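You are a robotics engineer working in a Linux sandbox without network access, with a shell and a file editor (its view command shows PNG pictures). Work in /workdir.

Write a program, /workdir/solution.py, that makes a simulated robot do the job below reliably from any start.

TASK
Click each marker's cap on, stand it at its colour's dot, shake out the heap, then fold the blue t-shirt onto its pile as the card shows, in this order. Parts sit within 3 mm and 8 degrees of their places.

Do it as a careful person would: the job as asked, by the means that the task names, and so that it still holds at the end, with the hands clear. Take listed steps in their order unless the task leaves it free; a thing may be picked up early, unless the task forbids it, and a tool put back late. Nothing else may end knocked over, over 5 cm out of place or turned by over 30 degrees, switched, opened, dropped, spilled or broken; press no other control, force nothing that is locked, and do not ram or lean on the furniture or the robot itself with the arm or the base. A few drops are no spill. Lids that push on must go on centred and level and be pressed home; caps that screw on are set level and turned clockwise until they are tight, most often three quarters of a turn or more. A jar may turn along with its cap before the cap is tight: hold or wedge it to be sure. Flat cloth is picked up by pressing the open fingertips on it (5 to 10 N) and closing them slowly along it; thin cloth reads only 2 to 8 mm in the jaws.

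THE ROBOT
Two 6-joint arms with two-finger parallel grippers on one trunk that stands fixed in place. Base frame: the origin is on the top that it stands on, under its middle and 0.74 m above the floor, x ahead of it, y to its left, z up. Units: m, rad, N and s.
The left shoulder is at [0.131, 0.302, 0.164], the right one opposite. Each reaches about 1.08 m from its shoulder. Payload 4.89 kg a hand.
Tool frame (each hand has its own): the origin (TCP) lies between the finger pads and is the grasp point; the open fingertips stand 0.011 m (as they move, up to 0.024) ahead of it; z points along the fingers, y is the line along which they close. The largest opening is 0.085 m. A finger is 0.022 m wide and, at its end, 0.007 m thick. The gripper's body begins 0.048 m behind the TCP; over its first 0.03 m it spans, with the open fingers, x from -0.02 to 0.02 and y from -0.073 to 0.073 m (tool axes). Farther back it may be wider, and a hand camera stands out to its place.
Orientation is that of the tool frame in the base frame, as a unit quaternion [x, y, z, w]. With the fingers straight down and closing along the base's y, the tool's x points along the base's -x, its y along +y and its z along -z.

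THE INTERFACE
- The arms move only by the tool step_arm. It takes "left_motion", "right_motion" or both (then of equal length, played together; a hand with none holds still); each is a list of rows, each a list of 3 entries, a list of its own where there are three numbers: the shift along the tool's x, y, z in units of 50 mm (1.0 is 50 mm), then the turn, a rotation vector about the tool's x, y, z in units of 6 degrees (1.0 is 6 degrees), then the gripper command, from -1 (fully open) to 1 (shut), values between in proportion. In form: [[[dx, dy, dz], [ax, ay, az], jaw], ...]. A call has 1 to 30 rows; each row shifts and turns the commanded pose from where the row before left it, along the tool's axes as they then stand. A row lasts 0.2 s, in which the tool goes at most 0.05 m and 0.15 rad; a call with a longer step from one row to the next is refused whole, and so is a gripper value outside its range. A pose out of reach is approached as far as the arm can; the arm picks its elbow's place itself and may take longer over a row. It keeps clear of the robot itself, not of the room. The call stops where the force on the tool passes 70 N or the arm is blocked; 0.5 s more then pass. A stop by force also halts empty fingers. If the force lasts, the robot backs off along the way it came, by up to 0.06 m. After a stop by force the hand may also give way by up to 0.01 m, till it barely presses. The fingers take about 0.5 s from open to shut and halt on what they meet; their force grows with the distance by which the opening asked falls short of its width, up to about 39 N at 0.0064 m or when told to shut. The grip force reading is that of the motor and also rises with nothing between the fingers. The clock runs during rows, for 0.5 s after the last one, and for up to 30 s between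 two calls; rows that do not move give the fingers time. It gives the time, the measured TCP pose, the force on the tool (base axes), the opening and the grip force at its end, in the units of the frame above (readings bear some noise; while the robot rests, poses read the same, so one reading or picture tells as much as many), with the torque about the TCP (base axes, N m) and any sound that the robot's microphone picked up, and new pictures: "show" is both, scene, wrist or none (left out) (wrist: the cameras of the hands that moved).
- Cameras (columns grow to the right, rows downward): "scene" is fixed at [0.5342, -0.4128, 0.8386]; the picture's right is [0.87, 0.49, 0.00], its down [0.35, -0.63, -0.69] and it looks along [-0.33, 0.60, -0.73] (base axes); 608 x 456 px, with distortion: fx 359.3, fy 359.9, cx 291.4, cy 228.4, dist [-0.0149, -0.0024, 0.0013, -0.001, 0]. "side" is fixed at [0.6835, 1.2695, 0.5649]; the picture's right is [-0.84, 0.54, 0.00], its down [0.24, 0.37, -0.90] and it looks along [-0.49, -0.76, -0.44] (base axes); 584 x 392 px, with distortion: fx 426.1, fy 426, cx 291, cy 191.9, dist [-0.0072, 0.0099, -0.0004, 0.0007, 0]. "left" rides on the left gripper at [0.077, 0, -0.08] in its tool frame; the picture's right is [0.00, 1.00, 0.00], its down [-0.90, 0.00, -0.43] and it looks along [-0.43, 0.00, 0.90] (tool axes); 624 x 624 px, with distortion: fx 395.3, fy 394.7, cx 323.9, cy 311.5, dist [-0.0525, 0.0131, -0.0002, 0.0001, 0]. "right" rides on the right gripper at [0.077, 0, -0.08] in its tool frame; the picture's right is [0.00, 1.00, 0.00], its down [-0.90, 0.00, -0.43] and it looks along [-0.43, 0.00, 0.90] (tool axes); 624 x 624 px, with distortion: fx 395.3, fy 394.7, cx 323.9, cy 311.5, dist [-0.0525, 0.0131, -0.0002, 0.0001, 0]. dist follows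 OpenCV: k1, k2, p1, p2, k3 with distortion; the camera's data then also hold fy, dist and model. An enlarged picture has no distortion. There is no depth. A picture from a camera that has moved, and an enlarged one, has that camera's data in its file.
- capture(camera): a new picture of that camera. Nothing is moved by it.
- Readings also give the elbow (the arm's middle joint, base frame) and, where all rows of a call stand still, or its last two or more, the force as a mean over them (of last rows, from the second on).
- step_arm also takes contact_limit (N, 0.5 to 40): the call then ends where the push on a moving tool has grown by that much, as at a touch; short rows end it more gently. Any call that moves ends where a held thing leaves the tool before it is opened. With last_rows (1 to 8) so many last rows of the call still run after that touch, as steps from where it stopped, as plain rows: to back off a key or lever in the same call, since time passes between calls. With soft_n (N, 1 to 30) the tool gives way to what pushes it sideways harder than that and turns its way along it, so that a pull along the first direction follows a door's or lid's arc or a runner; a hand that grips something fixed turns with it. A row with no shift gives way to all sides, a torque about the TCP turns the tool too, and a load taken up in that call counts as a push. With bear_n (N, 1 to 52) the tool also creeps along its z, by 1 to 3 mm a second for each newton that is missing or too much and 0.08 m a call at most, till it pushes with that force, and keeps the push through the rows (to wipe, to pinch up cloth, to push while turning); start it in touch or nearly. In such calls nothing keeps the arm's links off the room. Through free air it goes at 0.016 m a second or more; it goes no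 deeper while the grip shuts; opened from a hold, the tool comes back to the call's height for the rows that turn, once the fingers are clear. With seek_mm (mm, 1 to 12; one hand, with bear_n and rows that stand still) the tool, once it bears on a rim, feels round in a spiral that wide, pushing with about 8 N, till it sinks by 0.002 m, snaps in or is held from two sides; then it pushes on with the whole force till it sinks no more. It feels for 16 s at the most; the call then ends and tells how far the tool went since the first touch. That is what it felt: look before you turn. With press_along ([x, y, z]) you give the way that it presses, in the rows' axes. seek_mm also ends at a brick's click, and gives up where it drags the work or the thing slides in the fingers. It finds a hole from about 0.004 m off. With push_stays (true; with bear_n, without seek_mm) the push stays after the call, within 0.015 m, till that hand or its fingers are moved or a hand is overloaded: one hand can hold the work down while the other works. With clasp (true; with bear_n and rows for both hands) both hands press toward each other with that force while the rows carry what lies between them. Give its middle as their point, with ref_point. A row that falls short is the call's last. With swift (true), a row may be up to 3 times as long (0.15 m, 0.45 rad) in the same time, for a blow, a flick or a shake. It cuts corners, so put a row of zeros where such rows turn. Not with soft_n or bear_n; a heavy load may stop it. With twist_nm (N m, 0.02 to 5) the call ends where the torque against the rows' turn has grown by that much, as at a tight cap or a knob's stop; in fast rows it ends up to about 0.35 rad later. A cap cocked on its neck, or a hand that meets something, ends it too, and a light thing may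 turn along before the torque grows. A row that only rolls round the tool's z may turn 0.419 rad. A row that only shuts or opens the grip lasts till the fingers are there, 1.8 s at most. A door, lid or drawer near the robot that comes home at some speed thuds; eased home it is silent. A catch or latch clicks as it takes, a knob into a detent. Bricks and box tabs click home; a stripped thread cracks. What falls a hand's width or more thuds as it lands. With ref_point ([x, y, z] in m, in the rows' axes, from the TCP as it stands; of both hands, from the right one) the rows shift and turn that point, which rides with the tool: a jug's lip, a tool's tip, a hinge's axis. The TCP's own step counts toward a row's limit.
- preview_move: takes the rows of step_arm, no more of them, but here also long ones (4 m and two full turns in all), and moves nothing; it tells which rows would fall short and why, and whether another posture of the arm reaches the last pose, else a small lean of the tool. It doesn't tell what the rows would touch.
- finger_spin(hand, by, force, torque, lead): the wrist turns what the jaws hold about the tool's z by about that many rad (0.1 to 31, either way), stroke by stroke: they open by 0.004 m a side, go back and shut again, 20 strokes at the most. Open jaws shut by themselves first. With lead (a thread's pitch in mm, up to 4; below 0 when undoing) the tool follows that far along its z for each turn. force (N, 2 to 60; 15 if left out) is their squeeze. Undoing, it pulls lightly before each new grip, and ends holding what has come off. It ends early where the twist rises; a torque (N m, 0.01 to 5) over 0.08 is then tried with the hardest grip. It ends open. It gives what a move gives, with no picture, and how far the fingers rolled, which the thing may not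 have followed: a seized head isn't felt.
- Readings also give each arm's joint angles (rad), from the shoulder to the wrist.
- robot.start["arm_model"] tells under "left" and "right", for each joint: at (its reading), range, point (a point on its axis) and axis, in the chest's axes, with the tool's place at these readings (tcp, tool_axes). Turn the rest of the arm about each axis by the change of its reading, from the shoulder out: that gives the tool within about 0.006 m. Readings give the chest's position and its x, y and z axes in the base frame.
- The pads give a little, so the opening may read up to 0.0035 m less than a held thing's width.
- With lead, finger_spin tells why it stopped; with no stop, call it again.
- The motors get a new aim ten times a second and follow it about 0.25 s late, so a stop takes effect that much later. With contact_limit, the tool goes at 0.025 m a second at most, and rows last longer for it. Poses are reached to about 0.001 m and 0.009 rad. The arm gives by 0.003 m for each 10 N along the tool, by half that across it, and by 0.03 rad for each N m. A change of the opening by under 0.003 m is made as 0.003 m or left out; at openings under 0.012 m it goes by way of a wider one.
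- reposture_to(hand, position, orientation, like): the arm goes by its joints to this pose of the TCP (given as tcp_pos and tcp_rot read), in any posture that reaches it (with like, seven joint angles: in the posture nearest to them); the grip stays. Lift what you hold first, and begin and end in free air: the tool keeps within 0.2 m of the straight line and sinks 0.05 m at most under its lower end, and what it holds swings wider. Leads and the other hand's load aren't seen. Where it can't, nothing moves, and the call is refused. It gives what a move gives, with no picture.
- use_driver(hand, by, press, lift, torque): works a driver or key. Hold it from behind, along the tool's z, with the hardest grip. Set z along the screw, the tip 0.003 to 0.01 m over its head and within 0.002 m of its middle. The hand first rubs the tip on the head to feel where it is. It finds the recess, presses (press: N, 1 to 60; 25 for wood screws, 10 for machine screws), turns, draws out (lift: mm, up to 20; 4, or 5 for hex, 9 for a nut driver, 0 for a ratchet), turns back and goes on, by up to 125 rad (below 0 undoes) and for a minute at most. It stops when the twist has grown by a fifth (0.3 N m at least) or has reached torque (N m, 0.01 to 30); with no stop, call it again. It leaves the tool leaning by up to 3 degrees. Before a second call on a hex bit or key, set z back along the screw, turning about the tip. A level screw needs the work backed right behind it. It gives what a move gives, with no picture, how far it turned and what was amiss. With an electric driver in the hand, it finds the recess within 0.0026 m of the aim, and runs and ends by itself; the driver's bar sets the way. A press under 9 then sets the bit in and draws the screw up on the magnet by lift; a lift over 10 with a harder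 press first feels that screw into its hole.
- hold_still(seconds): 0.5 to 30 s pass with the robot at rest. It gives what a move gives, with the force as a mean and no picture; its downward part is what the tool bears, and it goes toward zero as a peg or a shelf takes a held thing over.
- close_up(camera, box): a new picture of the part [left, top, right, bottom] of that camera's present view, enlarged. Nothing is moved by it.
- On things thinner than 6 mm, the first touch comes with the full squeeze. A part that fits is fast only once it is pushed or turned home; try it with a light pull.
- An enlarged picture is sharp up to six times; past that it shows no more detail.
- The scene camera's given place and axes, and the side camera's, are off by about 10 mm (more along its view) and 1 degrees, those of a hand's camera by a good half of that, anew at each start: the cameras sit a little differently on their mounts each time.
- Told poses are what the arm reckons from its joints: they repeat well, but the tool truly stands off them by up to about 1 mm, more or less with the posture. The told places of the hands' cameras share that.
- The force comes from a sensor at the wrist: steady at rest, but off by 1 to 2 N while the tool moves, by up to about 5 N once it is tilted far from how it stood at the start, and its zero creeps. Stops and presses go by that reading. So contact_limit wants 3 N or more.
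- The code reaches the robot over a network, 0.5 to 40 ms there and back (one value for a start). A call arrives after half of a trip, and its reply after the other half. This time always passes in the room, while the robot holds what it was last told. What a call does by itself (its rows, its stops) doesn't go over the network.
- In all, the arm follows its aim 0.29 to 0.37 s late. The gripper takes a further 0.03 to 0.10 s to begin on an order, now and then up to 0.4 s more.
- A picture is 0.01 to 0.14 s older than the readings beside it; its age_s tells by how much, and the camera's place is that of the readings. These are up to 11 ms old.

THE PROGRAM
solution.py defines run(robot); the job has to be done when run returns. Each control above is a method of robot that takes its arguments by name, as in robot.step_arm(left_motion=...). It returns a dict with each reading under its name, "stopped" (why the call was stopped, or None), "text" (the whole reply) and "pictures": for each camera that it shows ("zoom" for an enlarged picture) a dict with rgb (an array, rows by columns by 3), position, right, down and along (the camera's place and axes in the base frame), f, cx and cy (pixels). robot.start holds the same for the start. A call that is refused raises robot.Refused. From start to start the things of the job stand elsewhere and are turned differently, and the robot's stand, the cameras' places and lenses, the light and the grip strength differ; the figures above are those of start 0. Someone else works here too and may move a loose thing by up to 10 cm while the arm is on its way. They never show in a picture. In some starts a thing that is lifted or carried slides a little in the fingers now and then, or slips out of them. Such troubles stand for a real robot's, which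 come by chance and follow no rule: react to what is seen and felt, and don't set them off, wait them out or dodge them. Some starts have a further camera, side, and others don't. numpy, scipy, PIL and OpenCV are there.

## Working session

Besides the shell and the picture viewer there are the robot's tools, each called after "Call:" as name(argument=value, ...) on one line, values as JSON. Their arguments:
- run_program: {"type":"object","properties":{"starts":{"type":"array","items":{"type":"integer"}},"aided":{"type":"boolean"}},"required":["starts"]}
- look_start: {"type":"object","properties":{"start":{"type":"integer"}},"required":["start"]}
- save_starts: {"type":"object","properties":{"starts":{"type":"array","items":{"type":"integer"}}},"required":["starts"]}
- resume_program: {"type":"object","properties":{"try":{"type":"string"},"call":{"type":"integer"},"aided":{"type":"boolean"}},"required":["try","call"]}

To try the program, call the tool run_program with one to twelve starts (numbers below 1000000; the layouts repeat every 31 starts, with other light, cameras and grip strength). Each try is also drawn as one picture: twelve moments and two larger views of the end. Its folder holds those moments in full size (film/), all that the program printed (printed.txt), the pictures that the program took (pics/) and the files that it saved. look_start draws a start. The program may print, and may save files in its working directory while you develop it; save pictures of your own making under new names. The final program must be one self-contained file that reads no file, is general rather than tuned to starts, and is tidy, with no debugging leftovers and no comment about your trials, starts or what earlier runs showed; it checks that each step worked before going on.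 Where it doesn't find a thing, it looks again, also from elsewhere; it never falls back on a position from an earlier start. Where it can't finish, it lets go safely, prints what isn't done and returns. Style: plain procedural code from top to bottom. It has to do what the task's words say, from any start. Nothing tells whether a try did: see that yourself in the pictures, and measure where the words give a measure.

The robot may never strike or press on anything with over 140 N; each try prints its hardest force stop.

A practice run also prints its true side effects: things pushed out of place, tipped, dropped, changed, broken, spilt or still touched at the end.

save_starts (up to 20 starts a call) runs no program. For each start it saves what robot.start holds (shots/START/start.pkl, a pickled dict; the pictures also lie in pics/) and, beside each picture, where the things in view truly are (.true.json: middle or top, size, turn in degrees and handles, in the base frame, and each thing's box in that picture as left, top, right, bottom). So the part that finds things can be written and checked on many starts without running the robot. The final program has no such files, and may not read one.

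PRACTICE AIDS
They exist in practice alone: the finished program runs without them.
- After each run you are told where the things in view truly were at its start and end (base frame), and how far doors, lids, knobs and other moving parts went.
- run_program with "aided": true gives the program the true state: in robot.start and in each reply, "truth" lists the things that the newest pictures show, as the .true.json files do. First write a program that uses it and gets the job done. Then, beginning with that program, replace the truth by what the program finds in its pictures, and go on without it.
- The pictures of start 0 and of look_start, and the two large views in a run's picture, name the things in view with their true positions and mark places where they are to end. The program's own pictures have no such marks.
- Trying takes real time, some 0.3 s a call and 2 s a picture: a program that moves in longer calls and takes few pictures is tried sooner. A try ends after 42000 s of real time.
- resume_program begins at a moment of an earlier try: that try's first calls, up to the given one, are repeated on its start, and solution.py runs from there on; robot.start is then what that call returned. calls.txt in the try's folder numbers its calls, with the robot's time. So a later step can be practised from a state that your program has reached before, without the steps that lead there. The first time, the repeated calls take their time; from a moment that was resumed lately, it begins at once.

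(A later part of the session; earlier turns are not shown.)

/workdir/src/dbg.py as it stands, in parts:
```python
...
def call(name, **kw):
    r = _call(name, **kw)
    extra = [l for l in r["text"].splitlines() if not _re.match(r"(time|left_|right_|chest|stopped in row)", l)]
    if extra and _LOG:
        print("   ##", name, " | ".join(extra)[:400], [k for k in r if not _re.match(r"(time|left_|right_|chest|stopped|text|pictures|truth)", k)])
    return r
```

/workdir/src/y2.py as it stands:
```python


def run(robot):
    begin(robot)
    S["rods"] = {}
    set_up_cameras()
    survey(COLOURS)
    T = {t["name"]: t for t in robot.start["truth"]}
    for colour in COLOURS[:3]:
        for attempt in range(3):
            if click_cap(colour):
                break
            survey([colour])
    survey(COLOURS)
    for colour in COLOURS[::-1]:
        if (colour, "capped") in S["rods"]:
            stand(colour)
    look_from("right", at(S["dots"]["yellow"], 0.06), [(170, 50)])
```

Call:
run_program(starts=[7,8])

```text
start 7: the program crashed; ended at 39 s after 30 calls; force stops 0; side effects: none; picture: runs/011_start7/film.png
truly, at the start (base frame, m): red marker middle [0.34, -0.121, 0.017], turned 105.0 degrees; yellow marker middle [0.45, -0.121, 0.017], turned 105.0 degrees; green marker middle [0.285, -0.121, 0.017], turned 105.0 degrees; purple marker middle [0.395, -0.121, 0.017], turned 105.0 degrees; red marker cap middle [0.171, -0.009, 0.019], turned 131.0 degrees; yellow marker cap middle [0.152, -0.053, 0.019], turned 152.0 degrees; green marker cap middle [0.177, -0.137, 0.019], turned -172.0 degrees; purple marker cap middle [0.119, -0.176, 0.019], turned -58.0 degrees; blue t-shirt middle [0.072, 0.946, -0.005], its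 own corners (two of the hem, then the upper outer ends) [[0.066, 0.865, -0.038], [0.049, 0.942, -0.039], [0.171, 0.96, -0.039], [-0.002, 0.887, -0.037]], the middle of its top edge [0.126, 1.037, -0.038], 17% lying open; folded blue t-shirt middle [0.35, 0.081, 0.04], turned 91.0 degrees; folded blue t-shirt middle [0.342, 0.076, 0.019], turned 89.0 degrees; class board middle [0.285, -0.002, 0.011], turned 90.0 degrees; marker block middle [0.127, 0.108, 0.029], turned 90.0 degrees
truly, at the end (base frame, m): red marker middle [0.34, -0.121, 0.017], turned 105.0 degrees; yellow marker middle [0.45, -0.121, 0.017], turned 105.0 degrees; green marker middle [0.285, -0.121, 0.017], turned 105.0 degrees; purple marker middle [0.395, -0.121, 0.017], turned 105.0 degrees; red marker cap middle [0.171, -0.009, 0.019], turned 131.0 degrees; yellow marker cap middle [0.152, -0.053, 0.019], turned 152.0 degrees; green marker cap middle [0.177, -0.137, 0.019], turned -172.0 degrees; purple marker cap middle [0.119, -0.176, 0.019], turned -58.0 degrees; blue t-shirt middle [0.072, 0.946, -0.005], its own corners (two of the hem, then the upper outer ends) [[0.066, 0.865, -0.038], [0.049, 0.942, -0.039], [0.171, 0.96, -0.039], [-0.002, 0.887, -0.037]], the middle of its top edge [0.126, 1.037, -0.038], 17% lying open; class board middle [0.285, -0.002, 0.011], turned 90.0 degrees; folded blue t-shirt middle [0.35, 0.081, 0.04], turned 91.0 degrees; folded blue t-shirt middle [0.342, 0.076, 0.019], turned 89.0 degrees; marker block middle [0.127, 0.108, 0.029], turned 90.0 degrees
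Traceback (most recent call last):
  File "solution.py", line 808, in run
    T = {t["name"]: t for t in robot.start["truth"]}
                               ~~~~~~~~~~~^^^^^^^^^
KeyError: 'truth'

start 8: the program crashed; ended at 38 s after 28 calls; force stops 0; side effects: none; picture: runs/011_start8/film.png
truly, at the start (base frame, m): red marker middle [0.34, -0.021, 0.017], turned 104.0 degrees; yellow marker middle [0.45, -0.021, 0.017], turned 104.0 degrees; green marker middle [0.285, -0.021, 0.017], turned 104.0 degrees; purple marker middle [0.395, -0.021, 0.017], turned 104.0 degrees; red marker cap middle [0.195, -0.006, 0.019], turned 179.0 degrees; yellow marker cap middle [0.107, 0.014, 0.019], turned -2.0 degrees; green marker cap middle [0.231, -0.048, 0.019], turned 180.0 degrees; purple marker cap middle [0.062, -0.045, 0.01], turned 178.0 degrees; blue t-shirt middle [-0.023, 1.049, -0.005], its own corners (two of the hem, then the upper outer ends) [[-0.032, 0.969, -0.038], [-0.046, 1.046, -0.039], [0.077, 1.06, -0.039], [-0.099, 0.993, -0.037]], the middle of its top edge [0.035, 1.139, -0.038], 17% lying open; folded blue t-shirt middle [0.35, 0.181, 0.04], turned 91.0 degrees; folded blue t-shirt middle [0.342, 0.176, 0.019], turned 89.0 degrees; class board middle [0.285, 0.098, 0.011], turned 90.0 degrees; marker block middle [0.127, 0.208, 0.029], turned 90.0 degrees
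truly, at the end (base frame, m): red marker middle [0.34, -0.021, 0.017], turned 104.0 degrees; yellow marker middle [0.45, -0.021, 0.017], turned 104.0 degrees; green marker middle [0.285, -0.021, 0.017], turned 104.0 degrees; purple marker middle [0.395, -0.021, 0.017], turned 104.0 degrees; red marker cap middle [0.195, -0.006, 0.019], turned 179.0 degrees; yellow marker cap middle [0.107, 0.014, 0.019], turned -2.0 degrees; green marker cap middle [0.231, -0.048, 0.019], turned 180.0 degrees; purple marker cap middle [0.062, -0.045, 0.01], turned 178.0 degrees; blue t-shirt middle [-0.023, 1.049, -0.005], its own corners (two of the hem, then the upper outer ends) [[-0.032, 0.969, -0.038], [-0.046, 1.046, -0.039], [0.077, 1.06, -0.039], [-0.099, 0.993, -0.037]], the middle of its top edge [0.035, 1.139, -0.038], 17% lying open; class board middle [0.285, 0.098, 0.011], turned 90.0 degrees; folded blue t-shirt middle [0.35, 0.181, 0.04], turned 91.0 degrees; folded blue t-shirt middle [0.342, 0.176, 0.019], turned 89.0 degrees; marker block middle [0.127, 0.208, 0.029], turned 90.0 degrees
Traceback (most recent call last):
  File "solution.py", line 808, in run
    T = {t["name"]: t for t in robot.start["truth"]}
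                               ~~~~~~~~~~~^^^^^^^^^
KeyError: 'truth'
```

```bash
cd /workdir; sed -i '/T = {t\["name"\]/d' src/y2.py; ./mk.sh base.py kin.py cam.py dbg.py rods.py markers.py y2.py
```

```text
(no output)
```

Call:
run_program(starts=[7,8], aided=true)

```text
start 7: the program ran to its end; ended at 310 s after 209 calls; force stops 0; side effects: none; picture: runs/012_start7/film.png
truly, at the start (base frame, m): red marker middle [0.34, -0.121, 0.017], turned 105.0 degrees; yellow marker middle [0.45, -0.121, 0.017], turned 105.0 degrees; green marker middle [0.285, -0.121, 0.017], turned 105.0 degrees; purple marker middle [0.395, -0.121, 0.017], turned 105.0 degrees; red marker cap middle [0.171, -0.009, 0.019], turned 131.0 degrees; yellow marker cap middle [0.152, -0.053, 0.019], turned 152.0 degrees; green marker cap middle [0.177, -0.137, 0.019], turned -172.0 degrees; purple marker cap middle [0.119, -0.176, 0.019], turned -58.0 degrees; blue t-shirt middle [0.072, 0.946, -0.005], its own corners (two of the hem, then the upper outer ends) [[0.066, 0.865, -0.038], [0.049, 0.942, -0.039], [0.171, 0.96, -0.039], [-0.002, 0.887, -0.037]], the middle of its top edge [0.126, 1.037, -0.038], 17% lying open; folded blue t-shirt middle [0.35, 0.081, 0.04], turned 91.0 degrees; folded blue t-shirt middle [0.342, 0.076, 0.019], turned 89.0 degrees; class board middle [0.285, -0.002, 0.011], turned 90.0 degrees; marker block middle [0.127, 0.108, 0.029], turned 90.0 degrees
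truly, at the end (base frame, m): red marker middle [0.34, -0.12, 0.018], turned -89.0 degrees; yellow marker middle [0.119, 0.089, 0.083], turned -78.0 degrees; green marker middle [0.286, -0.121, 0.017], turned 138.0 degrees; purple marker middle [0.395, -0.121, 0.017], turned 105.0 degrees; red marker cap middle [0.34, -0.062, 0.018], turned 1.0 degrees; yellow marker cap middle [0.119, 0.089, 0.138], turned -14.0 degrees; green marker cap middle [0.388, -0.046, 0.019], turned -38.0 degrees; purple marker cap middle [0.118, -0.178, 0.019], turned -147.0 degrees; blue t-shirt middle [0.072, 0.946, -0.005], its own corners (two of the hem, then the upper outer ends) [[0.066, 0.865, -0.038], [0.049, 0.942, -0.039], [0.171, 0.96, -0.039], [-0.002, 0.887, -0.037]], the middle of its top edge [0.126, 1.037, -0.038], 17% lying open; folded blue t-shirt middle [0.35, 0.081, 0.04], turned 91.0 degrees; folded blue t-shirt middle [0.342, 0.076, 0.019], turned 89.0 degrees; class board middle [0.285, -0.002, 0.011], turned 90.0 degrees; marker block middle [0.127, 0.108, 0.029], turned 90.0 degrees

start 8: the program ran to its end; ended at 336 s after 210 calls; force stops 0; side effects: none; picture: runs/012_start8/film.png
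truly, at the start (base frame, m): red marker middle [0.34, -0.021, 0.017], turned 104.0 degrees; yellow marker middle [0.45, -0.021, 0.017], turned 104.0 degrees; green marker middle [0.285, -0.021, 0.017], turned 104.0 degrees; purple marker middle [0.395, -0.021, 0.017], turned 104.0 degrees; red marker cap middle [0.195, -0.006, 0.019], turned 179.0 degrees; yellow marker cap middle [0.107, 0.014, 0.019], turned -2.0 degrees; green marker cap middle [0.231, -0.048, 0.019], turned 180.0 degrees; purple marker cap middle [0.062, -0.045, 0.01], turned 178.0 degrees; blue t-shirt middle [-0.023, 1.049, -0.005], its own corners (two of the hem, then the upper outer ends) [[-0.032, 0.969, -0.038], [-0.046, 1.046, -0.039], [0.077, 1.06, -0.039], [-0.099, 0.993, -0.037]], the middle of its top edge [0.035, 1.139, -0.038], 17% lying open; folded blue t-shirt middle [0.35, 0.181, 0.04], turned 91.0 degrees; folded blue t-shirt middle [0.342, 0.176, 0.019], turned 89.0 degrees; class board middle [0.285, 0.098, 0.011], turned 90.0 degrees; marker block middle [0.127, 0.208, 0.029], turned 90.0 degrees
truly, at the end (base frame, m): red marker middle [0.342, -0.021, 0.018], turned -90.0 degrees; yellow marker middle [0.45, -0.02, 0.017], turned 134.0 degrees; green marker middle [0.119, 0.229, 0.083], turned -75.0 degrees; purple marker middle [0.395, -0.021, 0.017], turned 104.0 degrees; red marker cap middle [0.341, 0.045, 0.019], turned -172.0 degrees; yellow marker cap middle [0.373, -0.082, 0.018], turned 26.0 degrees; green marker cap middle [0.119, 0.229, 0.138], turned -10.0 degrees; purple marker cap middle [0.062, -0.045, 0.01], turned 178.0 degrees; blue t-shirt middle [-0.023, 1.049, -0.005], its own corners (two of the hem, then the upper outer ends) [[-0.032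, 0.969, -0.038], [-0.046, 1.046, -0.039], [0.077, 1.06, -0.039], [-0.099, 0.993, -0.037]], the middle of its top edge [0.035, 1.139, -0.038], 17% lying open; folded blue t-shirt middle [0.35, 0.181, 0.04], turned 91.0 degrees; folded blue t-shirt middle [0.342, 0.176, 0.019], turned 89.0 degrees; class board middle [0.285, 0.098, 0.011], turned 90.0 degrees; marker block middle [0.127, 0.208, 0.029], turned 90.0 degrees
```

```bash
cd /workdir; grep -v "^   (\|^stopped\|lifted\|meeting\|^.push" runs/012_start7/log.txt | cut -c1-230 | head -120
```

```text
   ## step_arm left joints allow a turn about the tool's z of: [1.92, -4.189] ["left joints allow a turn about the tool's z of"]
   ## step_arm right joints allow a turn about the tool's z of: [2.618, -3.491] ["right joints allow a turn about the tool's z of"]
   ## step_arm right joints allow a turn about the tool's z of: [2.094, -3.84] ["right joints allow a turn about the tool's z of"]
   ## step_arm right joints allow a turn about the tool's z of: [2.443, -3.491] ["right joints allow a turn about the tool's z of"]
   ## step_arm right joints allow a turn about the tool's z of: [1.396, -4.538] ["right joints allow a turn about the tool's z of"]
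   ## step_arm right joints allow a turn about the tool's z of: [2.269, -3.665] ["right joints allow a turn about the tool's z of"]
   ## step_arm right joints allow a turn about the tool's z of: [2.967, -2.967] ["right joints allow a turn about the tool's z of"]
   ## step_arm left joints allow a turn about the tool's z of: [3.316, -2.618] ["left joints allow a turn about the tool's z of"]
   ## step_arm left joints allow a turn about the tool's z of: [3.142, -2.793] ["left joints allow a turn about the tool's z of"]
   ## step_arm left joints allow a turn about the tool's z of: [3.665, -2.269] ["left joints allow a turn about the tool's z of"]
   ## step_arm left joints allow a turn about the tool's z of: [2.967, -2.967] ["left joints allow a turn about the tool's z of"]
   ## step_arm left joints allow a turn about the tool's z of: [1.92, -4.189] ["left joints allow a turn about the tool's z of"]
   ## step_arm left joints allow a turn about the tool's z of: [1.92, -4.189] ["left joints allow a turn about the tool's z of"]
   ## step_arm right joints allow a turn about the tool's z of: [2.618, -3.316] ["right joints allow a turn about the tool's z of"]
   ## step_arm right joints allow a turn about the tool's z of: [2.443, -3.665] ["right joints allow a turn about the tool's z of"]
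   ## step_arm right joints allow a turn about the tool's z of: [2.967, -2.967] ["right joints allow a turn about the tool's z of"]
   ## step_arm right joints allow a turn about the tool's z of: [2.443, -3.491] ["right joints allow a turn about the tool's z of"]
survey 3 
   ## step_arm right joints allow a turn about the tool's z of: [1.222, -4.887] ["right joints allow a turn about the tool's z of"]
pick right red cap moved [ 0.001 -0.001  0.   ] z [ 0.  0. -1.] x [-0.665  0.747  0.   ] 0.0345
   ## step_arm right joints allow a turn about the tool's z of: [1.222, -4.887] ["right joints allow a turn about the tool's z of"]
   ## step_arm right joints allow a turn about the tool's z of: [1.222, -4.887] ["right joints allow a turn about the tool's z of"]
   ## step_arm right joints allow a turn about the tool's z of: [1.222, -4.887] ["right joints allow a turn about the tool's z of"]
   ## step_arm right joints allow a turn about the tool's z of: [1.222, -4.887] ["right joints allow a turn about the tool's z of"]
mouth 1 1.00/0.88/0.086 1.00/0.88/0.070 1.00/0.44/0.045 1.00/0.44/0.028 1.00/0.38/0.023 1.00/0.31/0.020 0.94/0.31/0.038 0.83/0.31/0.160 0.67/0.25/0.222
   ## step_arm right joints allow a turn about the tool's z of: [3.316, -2.793] ["right joints allow a turn about the tool's z of"]
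   ## step_arm left joints allow a turn about the tool's z of: [2.269, -3.665] ["left joints allow a turn about the tool's z of"]
pick left red marker moved [-0.    -0.001  0.   ] z [ 0.  0. -1.] x [-0.003  1.     0.   ] 0.0345
   ## step_arm left joints allow a turn about the tool's z of: [2.269, -3.665] ["left joints allow a turn about the tool's z of"]
   ## step_arm left joints allow a turn about the tool's z of: [2.269, -3.665] ["left joints allow a turn about the tool's z of"]
   ## step_arm left joints allow a turn about the tool's z of: [2.269, -3.665] ["left joints allow a turn about the tool's z of"]
   ## step_arm left joints allow a turn about the tool's z of: [2.269, -3.665] ["left joints allow a turn about the tool's z of"]
   ## step_arm left joints allow a turn about the tool's z of: [4.712, -1.222] ["left joints allow a turn about the tool's z of"]
   ## step_arm right joints allow a turn about the tool's z of: [3.142, -2.793] ["right joints allow a turn about the tool's z of"]
   ## step_arm right joints allow a turn about the tool's z of: [3.142, -2.793] ["right joints allow a turn about the tool's z of"]
[touch] t=74.1 wall=78 | l [0.383, -0.059, 0.097] F[-0.4, 0.7, 0.6] w0.0188 | r [0.322, -0.122, 0.097] F[1.6, -0.2, -0.2] w0.0188
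short by -0.0007902637099005255
   ## step_arm right joints allow a turn about the tool's z of: [3.142, -2.793] ["right joints allow a turn about the tool's z of"]
short by -0.002689301815577174 -0.0023876503565746737
   ## step_arm right joints allow a turn about the tool's z of: [3.142, -2.793] ["right joints allow a turn about the tool's z of"]
   pull 1.8 0.0001
   ## step_arm right joints allow a turn about the tool's z of: [3.142, -2.793] ["right joints allow a turn about the tool's z of"]
   pull -1.6 0.0
   ## step_arm right joints allow a turn about the tool's z of: [3.142, -2.793] ["right joints allow a turn about the tool's z of"]
   pull -1.0 0.0027
   ## step_arm right joints allow a turn about the tool's z of: [3.142, -2.793] ["right joints allow a turn about the tool's z of"]
   pull -1.2 0.0044
   ## step_arm right joints allow a turn about the tool's z of: [3.142, -2.793] ["right joints allow a turn about the tool's z of"]
   pull -1.5 0.0062
   ## step_arm right joints allow a turn about the tool's z of: [3.142, -2.793] ["right joints allow a turn about the tool's z of"]
short by -0.004238339921253821 -0.0036768808411159998
   ## step_arm right joints allow a turn about the tool's z of: [3.142, -2.793] ["right joints allow a turn about the tool's z of"]
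   pull 4.9 -0.0
   ## step_arm right joints allow a turn about the tool's z of: [3.142, -2.793] ["right joints allow a turn about the tool's z of"]
   pull 1.9 -0.0
   ## step_arm right joints allow a turn about the tool's z of: [3.142, -2.793] ["right joints allow a turn about the tool's z of"]
   pull -1.2 -0.0001
   ## step_arm right joints allow a turn about the tool's z of: [3.142, -2.793] ["right joints allow a turn about the tool's z of"]
   pull -1.7 0.0024
   ## step_arm right joints allow a turn about the tool's z of: [3.142, -2.793] ["right joints allow a turn about the tool's z of"]
   pull -1.8 0.0042
   ## step_arm right joints allow a turn about the tool's z of: [3.142, -2.793] ["right joints allow a turn about the tool's z of"]
   pull -1.8 0.0064
   ## step_arm right joints allow a turn about the tool's z of: [3.142, -2.793] ["right joints allow a turn about the tool's z of"]
short by -0.006360583107687385 -0.0055393164064142025
   ## step_arm right joints allow a turn about the tool's z of: [3.142, -2.793] ["right joints allow a turn about the tool's z of"]
   pull 10.1 -0.0005
   ## step_arm right joints allow a turn about the tool's z of: [3.142, -2.793] ["right joints allow a turn about the tool's z of"]
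   pull 8.1 -0.0002
   ## step_arm right joints allow a turn about the tool's z of: [3.142, -2.793] ["right joints allow a turn about the tool's z of"]
   pull 3.7 -0.0005
   ## step_arm right joints allow a turn about the tool's z of: [3.142, -2.793] ["right joints allow a turn about the tool's z of"]
   pull 1.7 -0.0002
   ## step_arm right joints allow a turn about the tool's z of: [3.142, -2.793] ["right joints allow a turn about the tool's z of"]
   pull -1.9 0.0004
   ## step_arm right joints allow a turn about the tool's z of: [3.142, -2.793] ["right joints allow a turn about the tool's z of"]
   pull -1.0 0.0026
   ## step_arm right joints allow a turn about the tool's z of: [3.142, -2.793] ["right joints allow a turn about the tool's z of"]
   pull -1.9 0.0048
   ## step_arm right joints allow a turn about the tool's z of: [3.142, -2.793] ["right joints allow a turn about the tool's z of"]
   pull -1.8 0.0071
   ## step_arm right joints allow a turn about the tool's z of: [3.142, -2.793] ["right joints allow a turn about the tool's z of"]
short by -0.008149813592228706 -0.006891944350577094
   ## step_arm right joints allow a turn about the tool's z of: [3.142, -2.793] ["right joints allow a turn about the tool's z of"]
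   pull 16.1 -0.0002
   ## step_arm right joints allow a turn about the tool's z of: [3.142, -2.793] ["right joints allow a turn about the tool's z of"]
   pull 13.2 -0.0003
   ## step_arm right joints allow a turn about the tool's z of: [3.142, -2.793] ["right joints allow a turn about the tool's z of"]
   pull 9.7 -0.0004
   ## step_arm right joints allow a turn about the tool's z of: [3.142, -2.793] ["right joints allow a turn about the tool's z of"]
   pull 5.3 -0.0002
   ## step_arm right joints allow a turn about the tool's z of: [3.142, -2.793] ["right joints allow a turn about the tool's z of"]
   pull 2.0 -0.0001
   ## step_arm right joints allow a turn about the tool's z of: [3.142, -2.793] ["right joints allow a turn about the tool's z of"]
   pull -0.9 -0.0
   ## step_arm right joints allow a turn about the tool's z of: [3.142, -2.793] ["right joints allow a turn about the tool's z of"]
   pull -1.9 0.0009
   ## step_arm right joints allow a turn about the tool's z of: [3.142, -2.793] ["right joints allow a turn about the tool's z of"]
   pull -2.3 0.0027
   ## step_arm right joints allow a turn about the tool's z of: [3.142, -2.793] ["right joints allow a turn about the tool's z of"]
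   ## step_arm right joints allow a turn about the tool's z of: [3.142, -2.967] ["right joints allow a turn about the tool's z of"]
   ## step_arm right joints allow a turn about the tool's z of: [3.316, -2.793] ["right joints allow a turn about the tool's z of"]
   ## step_arm left joints allow a turn about the tool's z of: [2.269, -3.665] ["left joints allow a turn about the tool's z of"]
   ## step_arm left joints allow a turn about the tool's z of: [2.269, -3.665] ["left joints allow a turn about the tool's z of"]
[laid] t=114.4 wall=135 | l [0.34, -0.151, 0.034] F[-0.3, 0.0, 0.4] w0.0188 | r [0.47, -0.39, 0.099] F[0.6, 0.0, 0.1] w0.0356
   ## step_arm left joints allow a turn about the tool's z of: [2.269, -3.665] ["left joints allow a turn about the tool's z of"]
   ## step_arm left joints allow a turn about the tool's z of: [2.269, -3.665] ["left joints allow a turn about the tool's z of"]
   ## step_arm left joints allow a turn about the tool's z of: [2.793, -3.142] ["left joints allow a turn about the tool's z of"]
   ## step_arm right joints allow a turn about the tool's z of: [4.712, -1.222] ["right joints allow a turn about the tool's z of"]
pick right yellow cap moved [-0.    -0.002  0.   ] z [ 0.  0. -1.] x [ 0.908 -0.419  0.   ] 0.0345
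   ## step_arm right joints allow a turn about the tool's z of: [4.712, -1.222] ["right joints allow a turn about the tool's z of"]
   ## step_arm right joints allow a turn about the tool's z of: [4.712, -1.222] ["right joints allow a turn about the tool's z of"]
   ## step_arm right joints allow a turn about the tool's z of: [4.712, -1.222] ["right joints allow a turn about the tool's z of"]
   ## step_arm right joints allow a turn about the tool's z of: [4.712, -1.222] ["right joints allow a turn about the tool's z of"]
mouth -1 1.00/1.00/0.207 1.00/1.00/0.210 1.00/0.50/0.215 1.00/0.44/0.192 1.00/0.44/0.162 1.00/0.31/0.194 0.92/0.31/0.199 0.75/0.31/0.189 0.58/0.19/0.164
   ## step_arm right joints allow a turn about the tool's z of: [3.316, -2.793] ["right joints allow a turn about the tool's z of"]
   ## step_arm left joints allow a turn about the tool's z of: [2.269, -3.84] ["left joints allow a turn about the tool's z of"]
pick left yellow marker moved [-0.001 -0.002  0.   ] z [ 0.  0. -1.] x [-0.03  1.    0.  ] 0.0345
   ## step_arm left joints allow a turn about the tool's z of: [2.269, -3.84] ["left joints allow a turn about the tool's z of"]
   ## step_arm left joints allow a turn about the tool's z of: [2.269, -3.665] ["left joints allow a turn about the tool's z of"]
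```

```bash
cd /workdir; sed -i 's/(time|left_|right_|chest|stopped in row)/(time|left_|right_|chest|stopped in row|left joints|right joints)/' src/dbg.py; for s in 7 8; do echo == $s; grep -v "^   (\|^stopped\|lifted\|meeting\|joints allow.*of\"\]$\|^mouth\|^survey" runs/012_start$s/log.txt | sed 's/wall=[0-9]* //' | awk '/^   pull/{printf "%s/%s ",$2,$3; next} /^short/{printf "short %.4f %.4f: ",$3,$4; next} /^\[push/{printf "\n  push %s %s %s: ",$(NF-3),$(NF-2),$(NF-1); next} {printf "\n%s ", substr($0,1,150)}'; done; grep -h "##" runs/012_start*/log.txt | grep -v "^   ## step_arm \(left\|right\) joints allow a turn about the tool's z of: [^|]*$" | cut -c1-400 | head
```

```text
== 7

pick right red cap moved [ 0.001 -0.001  0.   ] z [ 0.  0. -1.] x [-0.665  0.747  0.   ] 0.0345 
pick left red marker moved [-0.    -0.001  0.   ] z [ 0.  0. -1.] x [-0.003  1.     0.   ] 0.0345 
[touch] t=74.1 | l [0.383, -0.059, 0.097] F[-0.4, 0.7, 0.6] w0.0188 | r [0.322, -0.122, 0.097] F[1.6, -0.2, -0.2] w0.0188 short -0.0008 0.0000: 
  push F[-1.6, -4.1, -1.2]: short -0.0027 -0.0024: 1.8/0.0001 -1.6/0.0 -1.0/0.0027 -1.2/0.0044 -1.5/0.0062 
  push F[-3.4, -8.0, -0.4]: short -0.0042 -0.0037: 4.9/-0.0 1.9/-0.0 -1.2/-0.0001 -1.7/0.0024 -1.8/0.0042 -1.8/0.0064 
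  push F[-7.0, -13.1, -0.3]: short -0.0064 -0.0055: 10.1/-0.0005 8.1/-0.0002 3.7/-0.0005 1.7/-0.0002 -1.9/0.0004 -1.0/0.0026 -1.9/0.0048 -1.8/0.0071 
  push F[-9.2, -16.5, 0.1]: short -0.0081 -0.0069: 16.1/-0.0002 13.2/-0.0003 9.7/-0.0004 5.3/-0.0002 2.0/-0.0001 -0.9/-0.0 -1.9/0.0009 -2.3/0.0027 
[laid] t=114.4 | l [0.34, -0.151, 0.034] F[-0.3, 0.0, 0.4] w0.0188 | r [0.47, -0.39, 0.099] F[0.6, 0.0, 0.1] w0.0356 
pick right yellow cap moved [-0.    -0.002  0.   ] z [ 0.  0. -1.] x [ 0.908 -0.419  0.   ] 0.0345 
pick left yellow marker moved [-0.001 -0.002  0.   ] z [ 0.  0. -1.] x [-0.03  1.    0.  ] 0.0345 
[touch] t=155.2 | l [0.276, -0.099, 0.098] F[-2.4, 0.8, -0.2] w0.0188 | r [0.364, -0.119, 0.098] F[1.3, -1.5, 0.3] w0.0184 short 0.0026 0.0000: 
  push F[4.9, -0.9, 0.6]: short 0.0010 -0.0017: 3.3/0.0029 -0.3/0.0032 -1.3/0.0052 
  push F[9.4, -0.1, 0.4]: short -0.0010 -0.0031: 6.0/0.0027 3.1/0.0027 0.4/0.0029 -0.3/0.004 -0.7/0.0067 
   ## step_arm right joints allow a turn about the tool's z of: [2.967, -2.967] | heard: snap ["right joints allow a turn about the tool's z of", 'hea 
  push F[14.2, -1.6, -2.8]: short -0.0033 -0.0046: 11.3/0.0015 8.7/0.0014 5.5/0.0019 2.0/0.0021 -2.1/0.0018 -5.3/0.0017 
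[laid] t=182.8 | l [0.449, -0.15, 0.035] F[-0.5, 0.0, 0.3] w0.0188 | r [0.471, -0.389, 0.099] F[0.3, 0.4, -0.1] w0.0352 
pick right green cap moved [ 0.002 -0.002  0.   ] z [ 0.  0. -1.] x [0.954 0.3   0.   ] 0.0345 
pick left green marker moved [ 0.    -0.001  0.   ] z [ 0.  0. -1.] x [-0.001  1.     0.   ] 0.0345 
[touch] t=227.1 | l [0.276, -0.099, 0.098] F[-1.6, -0.2, -0.1] w0.0188 | r [0.363, -0.12, 0.097] F[0.1, -0.3, -0.8] w0.0184 short 0.0021 0.0000: 
  push F[5.0, -0.1, -1.2]: short 0.0000 -0.0019: 2.2/0.002 -0.7/0.0018 -0.7/0.0044 -0.7/0.006 
  push F[9.3, -0.4, -1.5]: short -0.0013 -0.0030: 5.9/0.0018 2.0/0.0017 -0.6/0.0024 -1.1/0.0047 -1.2/0.0068 
  push F[14.6, -0.9, -2.4]: short -0.0033 -0.0046: 12.2/0.0017 10.6/0.0018 5.9/0.0017 3.5/0.002 -1.1/0.0021 -1.3/0.0037 -1.1/0.0062 
  push F[19.9, -1.5, -3.5]: short -0.0056 -0.0063: 17.9/0.0015 15.3/0.0014 11.2/0.0013 8.4/0.0017 5.1/0.0018 1.6/0.0018 -1.3/0.0022 -1.5/0.0043 
[laid] t=262.6 | l [0.286, -0.152, 0.034] F[-0.3, -0.2, 0.2] w0.0188 | r [0.47, -0.39, 0.102] F[0.3, 0.2, -0.1] w0.0352 
stand yellow 0.04327282032302755 105 
pick right yellow capped moved [0. 0. 0.] z [-0.002 -0.5   -0.866] x [-0.004 -0.866  0.5  ] 0.0345 
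[touch] t=300.8 | l [0.341, 0.72, 0.319] F[-1.1, -0.3, -0.3] w0.0332 | r [0.124, 0.072, 0.13] F[-1.3, -0.8, 0.1] w0.0188 
sunk [-0.   -0.    0.02] 
[down] t=302.4 | l [0.341, 0.72, 0.319] F[-1.0, -0.1, -0.4] w0.0332 | r [0.124, 0.072, 0.119] F[-1.2, -0.6, 1.5] w0.0188 
sunk [-0.    -0.     0.031] == 8

pick right red cap moved [ 0.    -0.002  0.   ] z [ 0.  0. -1.] x [-0.234  0.972  0.   ] 0.0345 
pick left red marker moved [-0.001 -0.     0.   ] z [ 0.  0. -1.] x [-0.002  1.     0.   ] 0.0345 
[touch] t=80.0 | l [0.29, 0.032, 0.097] F[-2.8, -0.1, 1.5] w0.0189 | r [0.352, -0.028, 0.096] F[4.6, -1.8, -0.4] w0.0189 short -0.0008 0.0000: 
  push F[4.9, -2.6, -1.2]: short -0.0015 -0.0010: 1.2/-0.0005 1.1/0.0024 1.5/0.0038 0.7/0.0064 
  push F[7.3, -3.4, -1.5]: short -0.0025 -0.0018: 4.7/-0.0007 1.9/-0.0004 1.4/0.002 0.8/0.004 0.9/0.0062 
  push F[11.2, -6.8, -3.2]: short -0.0038 -0.0029: 10.5/-0.0009 8.1/-0.0005 4.7/-0.0007 1.2/-0.0001 0.7/0.0018 1.7/0.004 1.3/0.0064 
  push F[14.8, -9.2, -2.8]: short -0.0053 -0.0043: 15.6/-0.0006 12.1/-0.0008 8.6/-0.0008 4.4/-0.0003 1.3/-0.0006 1.9/0.0019 1.5/0.0036 0.8/0.006 
[laid] t=124.4 | l [0.342, -0.051, 0.035] F[-0.1, 0.2, 0.0] w0.0189 | r [0.47, -0.29, 0.101] F[0.0, 0.8, -0.4] w0.0357 
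pick right yellow cap moved [0.001 0.002 0.   ] z [-0.222  0.133 -0.966] x [ 0.654 -0.715 -0.249] 0.0345 
pick left yellow marker moved [ 0. -0.  0.] z [ 0.  0. -1.] x [-0.007  1.     0.   ] 0.0345 
[touch] t=168.7 | l [0.316, 0.052, 0.098] F[-1.5, -0.6, 0.8] w0.0189 | r [0.343, -0.039, 0.099] F[1.4, -1.5, -0.8] w0.0184 short 0.0009 0.0000: 
  push F[2.8, -3.5, -1.4]: short -0.0004 -0.0011: 3.4/0.0008 1.6/0.0027 0.9/0.0049 0.4/0.0064 
  push F[4.0, -5.6, -2.0]: short -0.0012 -0.0016: 4.4/0.0008 0.9/0.0014 1.1/0.0035 0.4/0.0054 
  push F[7.6, -13.3, -3.2]: short -0.0036 -0.0038: 11.8/0.0003 8.6/0.0009 5.6/0.0007 1.9/0.0011 0.8/0.003 0.7/0.0046 0.9/0.0066 
  push F[8.6, -15.3, -2.7]: short -0.0043 -0.0047: 15.9/0.0006 11.7/0.0007 8.5/0.0009 5.3/0.0009 1.8/0.001 1.8/0.0026 1.0/0.0048 1.7/0.007 
[laid] t=210.4 | l [0.45, -0.052, 0.034] F[0.1, -0.3, 0.7] w0.0189 | r [0.469, -0.29, 0.101] F[-0.8, 0.6, -0.2] w0.0357 
pick right green cap moved [-0.002 -0.002  0.   ] z [ 0.  0. -1.] x [-0.246  0.969  0.   ] 0.0345 
pick left green marker moved [ 0.    -0.001  0.   ] z [ 0.  0. -1.] x [0.004 1.    0.   ] 0.0345 
[touch] t=249.7 | l [0.351, 0.056, 0.098] F[-1.4, 0.6, 1.4] w0.0189 | r [0.33, -0.031, 0.097] F[2.2, -2.8, -3.2] w0.0184 short -0.0002 0.0000: 
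  push F[1.8, -5.6, -3.1]: short -0.0009 -0.0013: 0.8/0.0007 1.1/0.0026 0.6/0.0045 0.6/0.0067 
  push F[1.5, -3.9, -2.8]: short -0.0007 -0.0010: 1.6/0.0006 0.8/0.0031 0.6/0.0045 0.8/0.0073 
  push F[1.5, -12.1, -2.2]: short -0.0037 -0.0036: 9.4/0.0 7.2/0.0001 3.8/0.0 1.4/0.0007 1.0/0.0035 0.6/0.0061 
   ## step_arm right joints allow a turn about the tool's z of: [3.665, -2.269] | heard: snap ["right joints allow a turn about the tool's z of", 'hea 
  push F[0.7, -17.9, -3.1]: short -0.0064 -0.0052: 14.3/-0.001 11.6/-0.0008 7.3/-0.0011 4.6/-0.0008 0.3/-0.0008 -4.0/-0.0008 
[laid] t=287.1 | l [0.286, -0.053, 0.035] F[-0.1, -0.3, 0.6] w0.0189 | r [0.47, -0.29, 0.099] F[-0.3, 0.6, 0.3] w0.0352 
stand green 0.04327282032302755 105 
pick right green capped moved [0. 0. 0.] z [ 0.003 -0.5   -0.866] x [ 0.004 -0.866  0.5  ] 0.0345 
[touch] t=327.0 | l [0.339, 0.719, 0.32] F[0.0, -0.6, 0.0] w0.0331 | r [0.124, 0.211, 0.13] F[0.6, -1.0, 2.3] w0.0189 
sunk [ 0.   -0.    0.02] 
[down] t=328.6 | l [0.339, 0.719, 0.32] F[0.0, -0.8, -0.2] w0.0331 | r [0.124, 0.212, 0.119] F[1.0, -0.8, 2.8] w0.0189 
sunk [ 0.    -0.     0.031]    ## step_arm right joints allow a turn about the tool's z of: [2.967, -2.967] | heard: snap ["right joints allow a turn about the tool's z of", 'heard']
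   ## step_arm right joints allow a turn about the tool's z of: [3.665, -2.269] | heard: snap ["right joints allow a turn about the tool's z of", 'heard']
```

```bash
cd /workdir; ls; ls src runs | head -80; wc -l src/*; cat src/base.py
```

```text
dry.py
drym.py
fake.py
geo.py
mk.sh
off.py
pics
runs
shots
solution.py
src
start0
stats.py
t1.py
t2.py
t3.py
t4.py
t5.py
t6.py
t7.py
tmp
tools.py
runs:
002_start1
004_start5
005_start3
006_start0
006_start11
006_start3
006_start7
007_start3
008_start10
008_start13
008_start18
008_start19
008_start21
008_start22
008_start25
008_start3
008_start4
008_start5
008_start6
008_start9
009_start7
010_start7
010_start8
011_start7
011_start8
012_start7
012_start8

src:
base.py
cam.py
dbg.py
kin.py
kin_old.py
markers.py
rods.py
x1.py
x2.py
x3.py
x4.py
x5.py
y1.py
y2.py
  137 src/base.py
  112 src/cam.py
   39 src/dbg.py
   91 src/kin.py
   67 src/kin_old.py
  325 src/markers.py
   96 src/rods.py
   20 src/x1.py
   18 src/x2.py
   52 src/x3.py
   48 src/x4.py
  134 src/x5.py
   17 src/y1.py
   17 src/y2.py
 1173 total
import itertools
import math
import numpy as np
import cv2
from scipy import ndimage
from scipy.optimize import least_squares
from scipy.spatial.transform import Rotation as Rot

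HANDS = ("left", "right")
X, Y, Z = np.eye(3)
DEG = math.pi / 180
OTHER = {"left": "right", "right": "left"}
OPEN = 0.085
ARM_BASE = np.array([0.06, -0.42, 0.164])
CAMERA = np.array([0.077, 0.0, -0.08])
COLOURS = ("red", "yellow", "green", "purple")
BLOCK_TOP = 0.049
S = {}


class Stuck(Exception):
    pass


def unit(v):
    v = np.asarray(v, float)
    return v / max(np.linalg.norm(v), 1e-12)


def vec(x, y, z):
    return np.array([x, y, z], float)


def at(p, z):
    return vec(p[0], p[1], z)


def flat(angle):
    return vec(math.cos(angle), math.sin(angle), 0)


def spin(axis, angle):
    return cv2.Rodrigues(unit(axis) * angle)[0]


def frame(z, y):
    z = unit(z)
    y = np.asarray(y, float)
    y = unit(y - z * (y @ z))
    return np.column_stack([np.cross(y, z), y, z])


def tool(heading=0.0, tilt=0.0):
    """Fingers leaning from straight down toward the heading (degrees); the camera rides on the heading's side."""
    return spin(Z, heading * DEG) @ spin(Y, -tilt * DEG) @ frame(-Z, -Y)


def begin(robot):
    S.update(robot=robot, last=robot.start, laid={}, jaw={h: -1.0 for h in HANDS}, mount={h: np.zeros(6) for h in HANDS},
             table=np.array([[-0.28, -0.53], [0.52, 0.95]]))


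def call(name, **kw):
    reply = getattr(S["robot"], name)(**kw)
    if "left_tcp_pos" in reply:
        S["last"] = reply
    return reply


def pose(hand):
    r = S["last"]
    return np.array(r[hand + "_tcp_pos"], float), Rot.from_quat(r[hand + "_tcp_rot"]).as_matrix()


def opening(hand):
    return S["last"][hand + "_gripper_width"]


def force(hand):
    return np.array(S["last"][hand + "_contact_force"], float)


def jaw_of(width):
    return float(np.clip(1 - 2 * width / OPEN, -1, 1))


def tip_ahead(width):
    return float(np.interp(width, [0, 0.02, 0.04, 0.06, OPEN], [0.0235, 0.024, 0.022, 0.018, 0.010]))


def line(a, b, n):
    (p, R), (q, Q) = a[:2], b[:2]
    w = Rot.from_matrix(R.T @ Q).as_rotvec()
    return [(p + (q - p) * k / n, R @ Rot.from_rotvec(w * k / n).as_matrix(), *b[2:]) for k in range(1, n + 1)]


def rows_between(a, b, step, turn):
    return int(max(1, math.ceil(np.linalg.norm(b[0] - a[0]) / step), math.ceil(Rot.from_matrix(a[1].T @ b[1]).magnitude() / turn)))


def play(paths, **kw):
    count = max(len(p) for p in paths.values())
    rows = {}
    for hand, path in paths.items():
        path = list(path) + [path[-1]] * (count - len(path))
        p, R = pose(hand)
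        rows[hand] = []
        for q, Q, *width in path:
            if width:
                S["jaw"][hand] = jaw_of(width[0])
            rows[hand].append([(R.T @ (q - p) / 0.05).tolist(), (Rot.from_matrix(R.T @ Q).as_rotvec() / (6 * DEG)).tolist(), S["jaw"][hand]])
            p, R = q, Q
    for i in range(0, count, 30):
        reply = call("step_arm", **{h + "_motion": r[i:i + 30] for h, r in rows.items()}, **kw)
        if reply["stopped"]:
            print("stopped:", reply["stopped"])
            break
    return reply


def through(stops, step=0.048, turn=0.145):
    """Rows for both hands through a list of stops; each stop maps hands to (place, axes[, opening])."""
    hands = [h for h in HANDS if any(h in s for s in stops)]
    now = {h: pose(h) for h in hands}
    paths = {h: [] for h in hands}
    for stop in stops:
        goal = {h: (np.array(stop[h][0], float), *stop[h][1:]) if h in stop else now[h][:2] for h in hands}
        n = max(rows_between(now[h], goal[h], stop.get("step", step), turn) for h in hands)
        for h in hands:
            paths[h] += line(now[h], goal[h], max(n, stop.get("rows", 1)))
        now = goal
    return paths


def go(*stops, step=0.048, turn=0.145, **kw):
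    goal = {h: kw.pop(h) for h in HANDS if h in kw}
    return play(through(list(stops) or [goal], step, turn), **kw)
```

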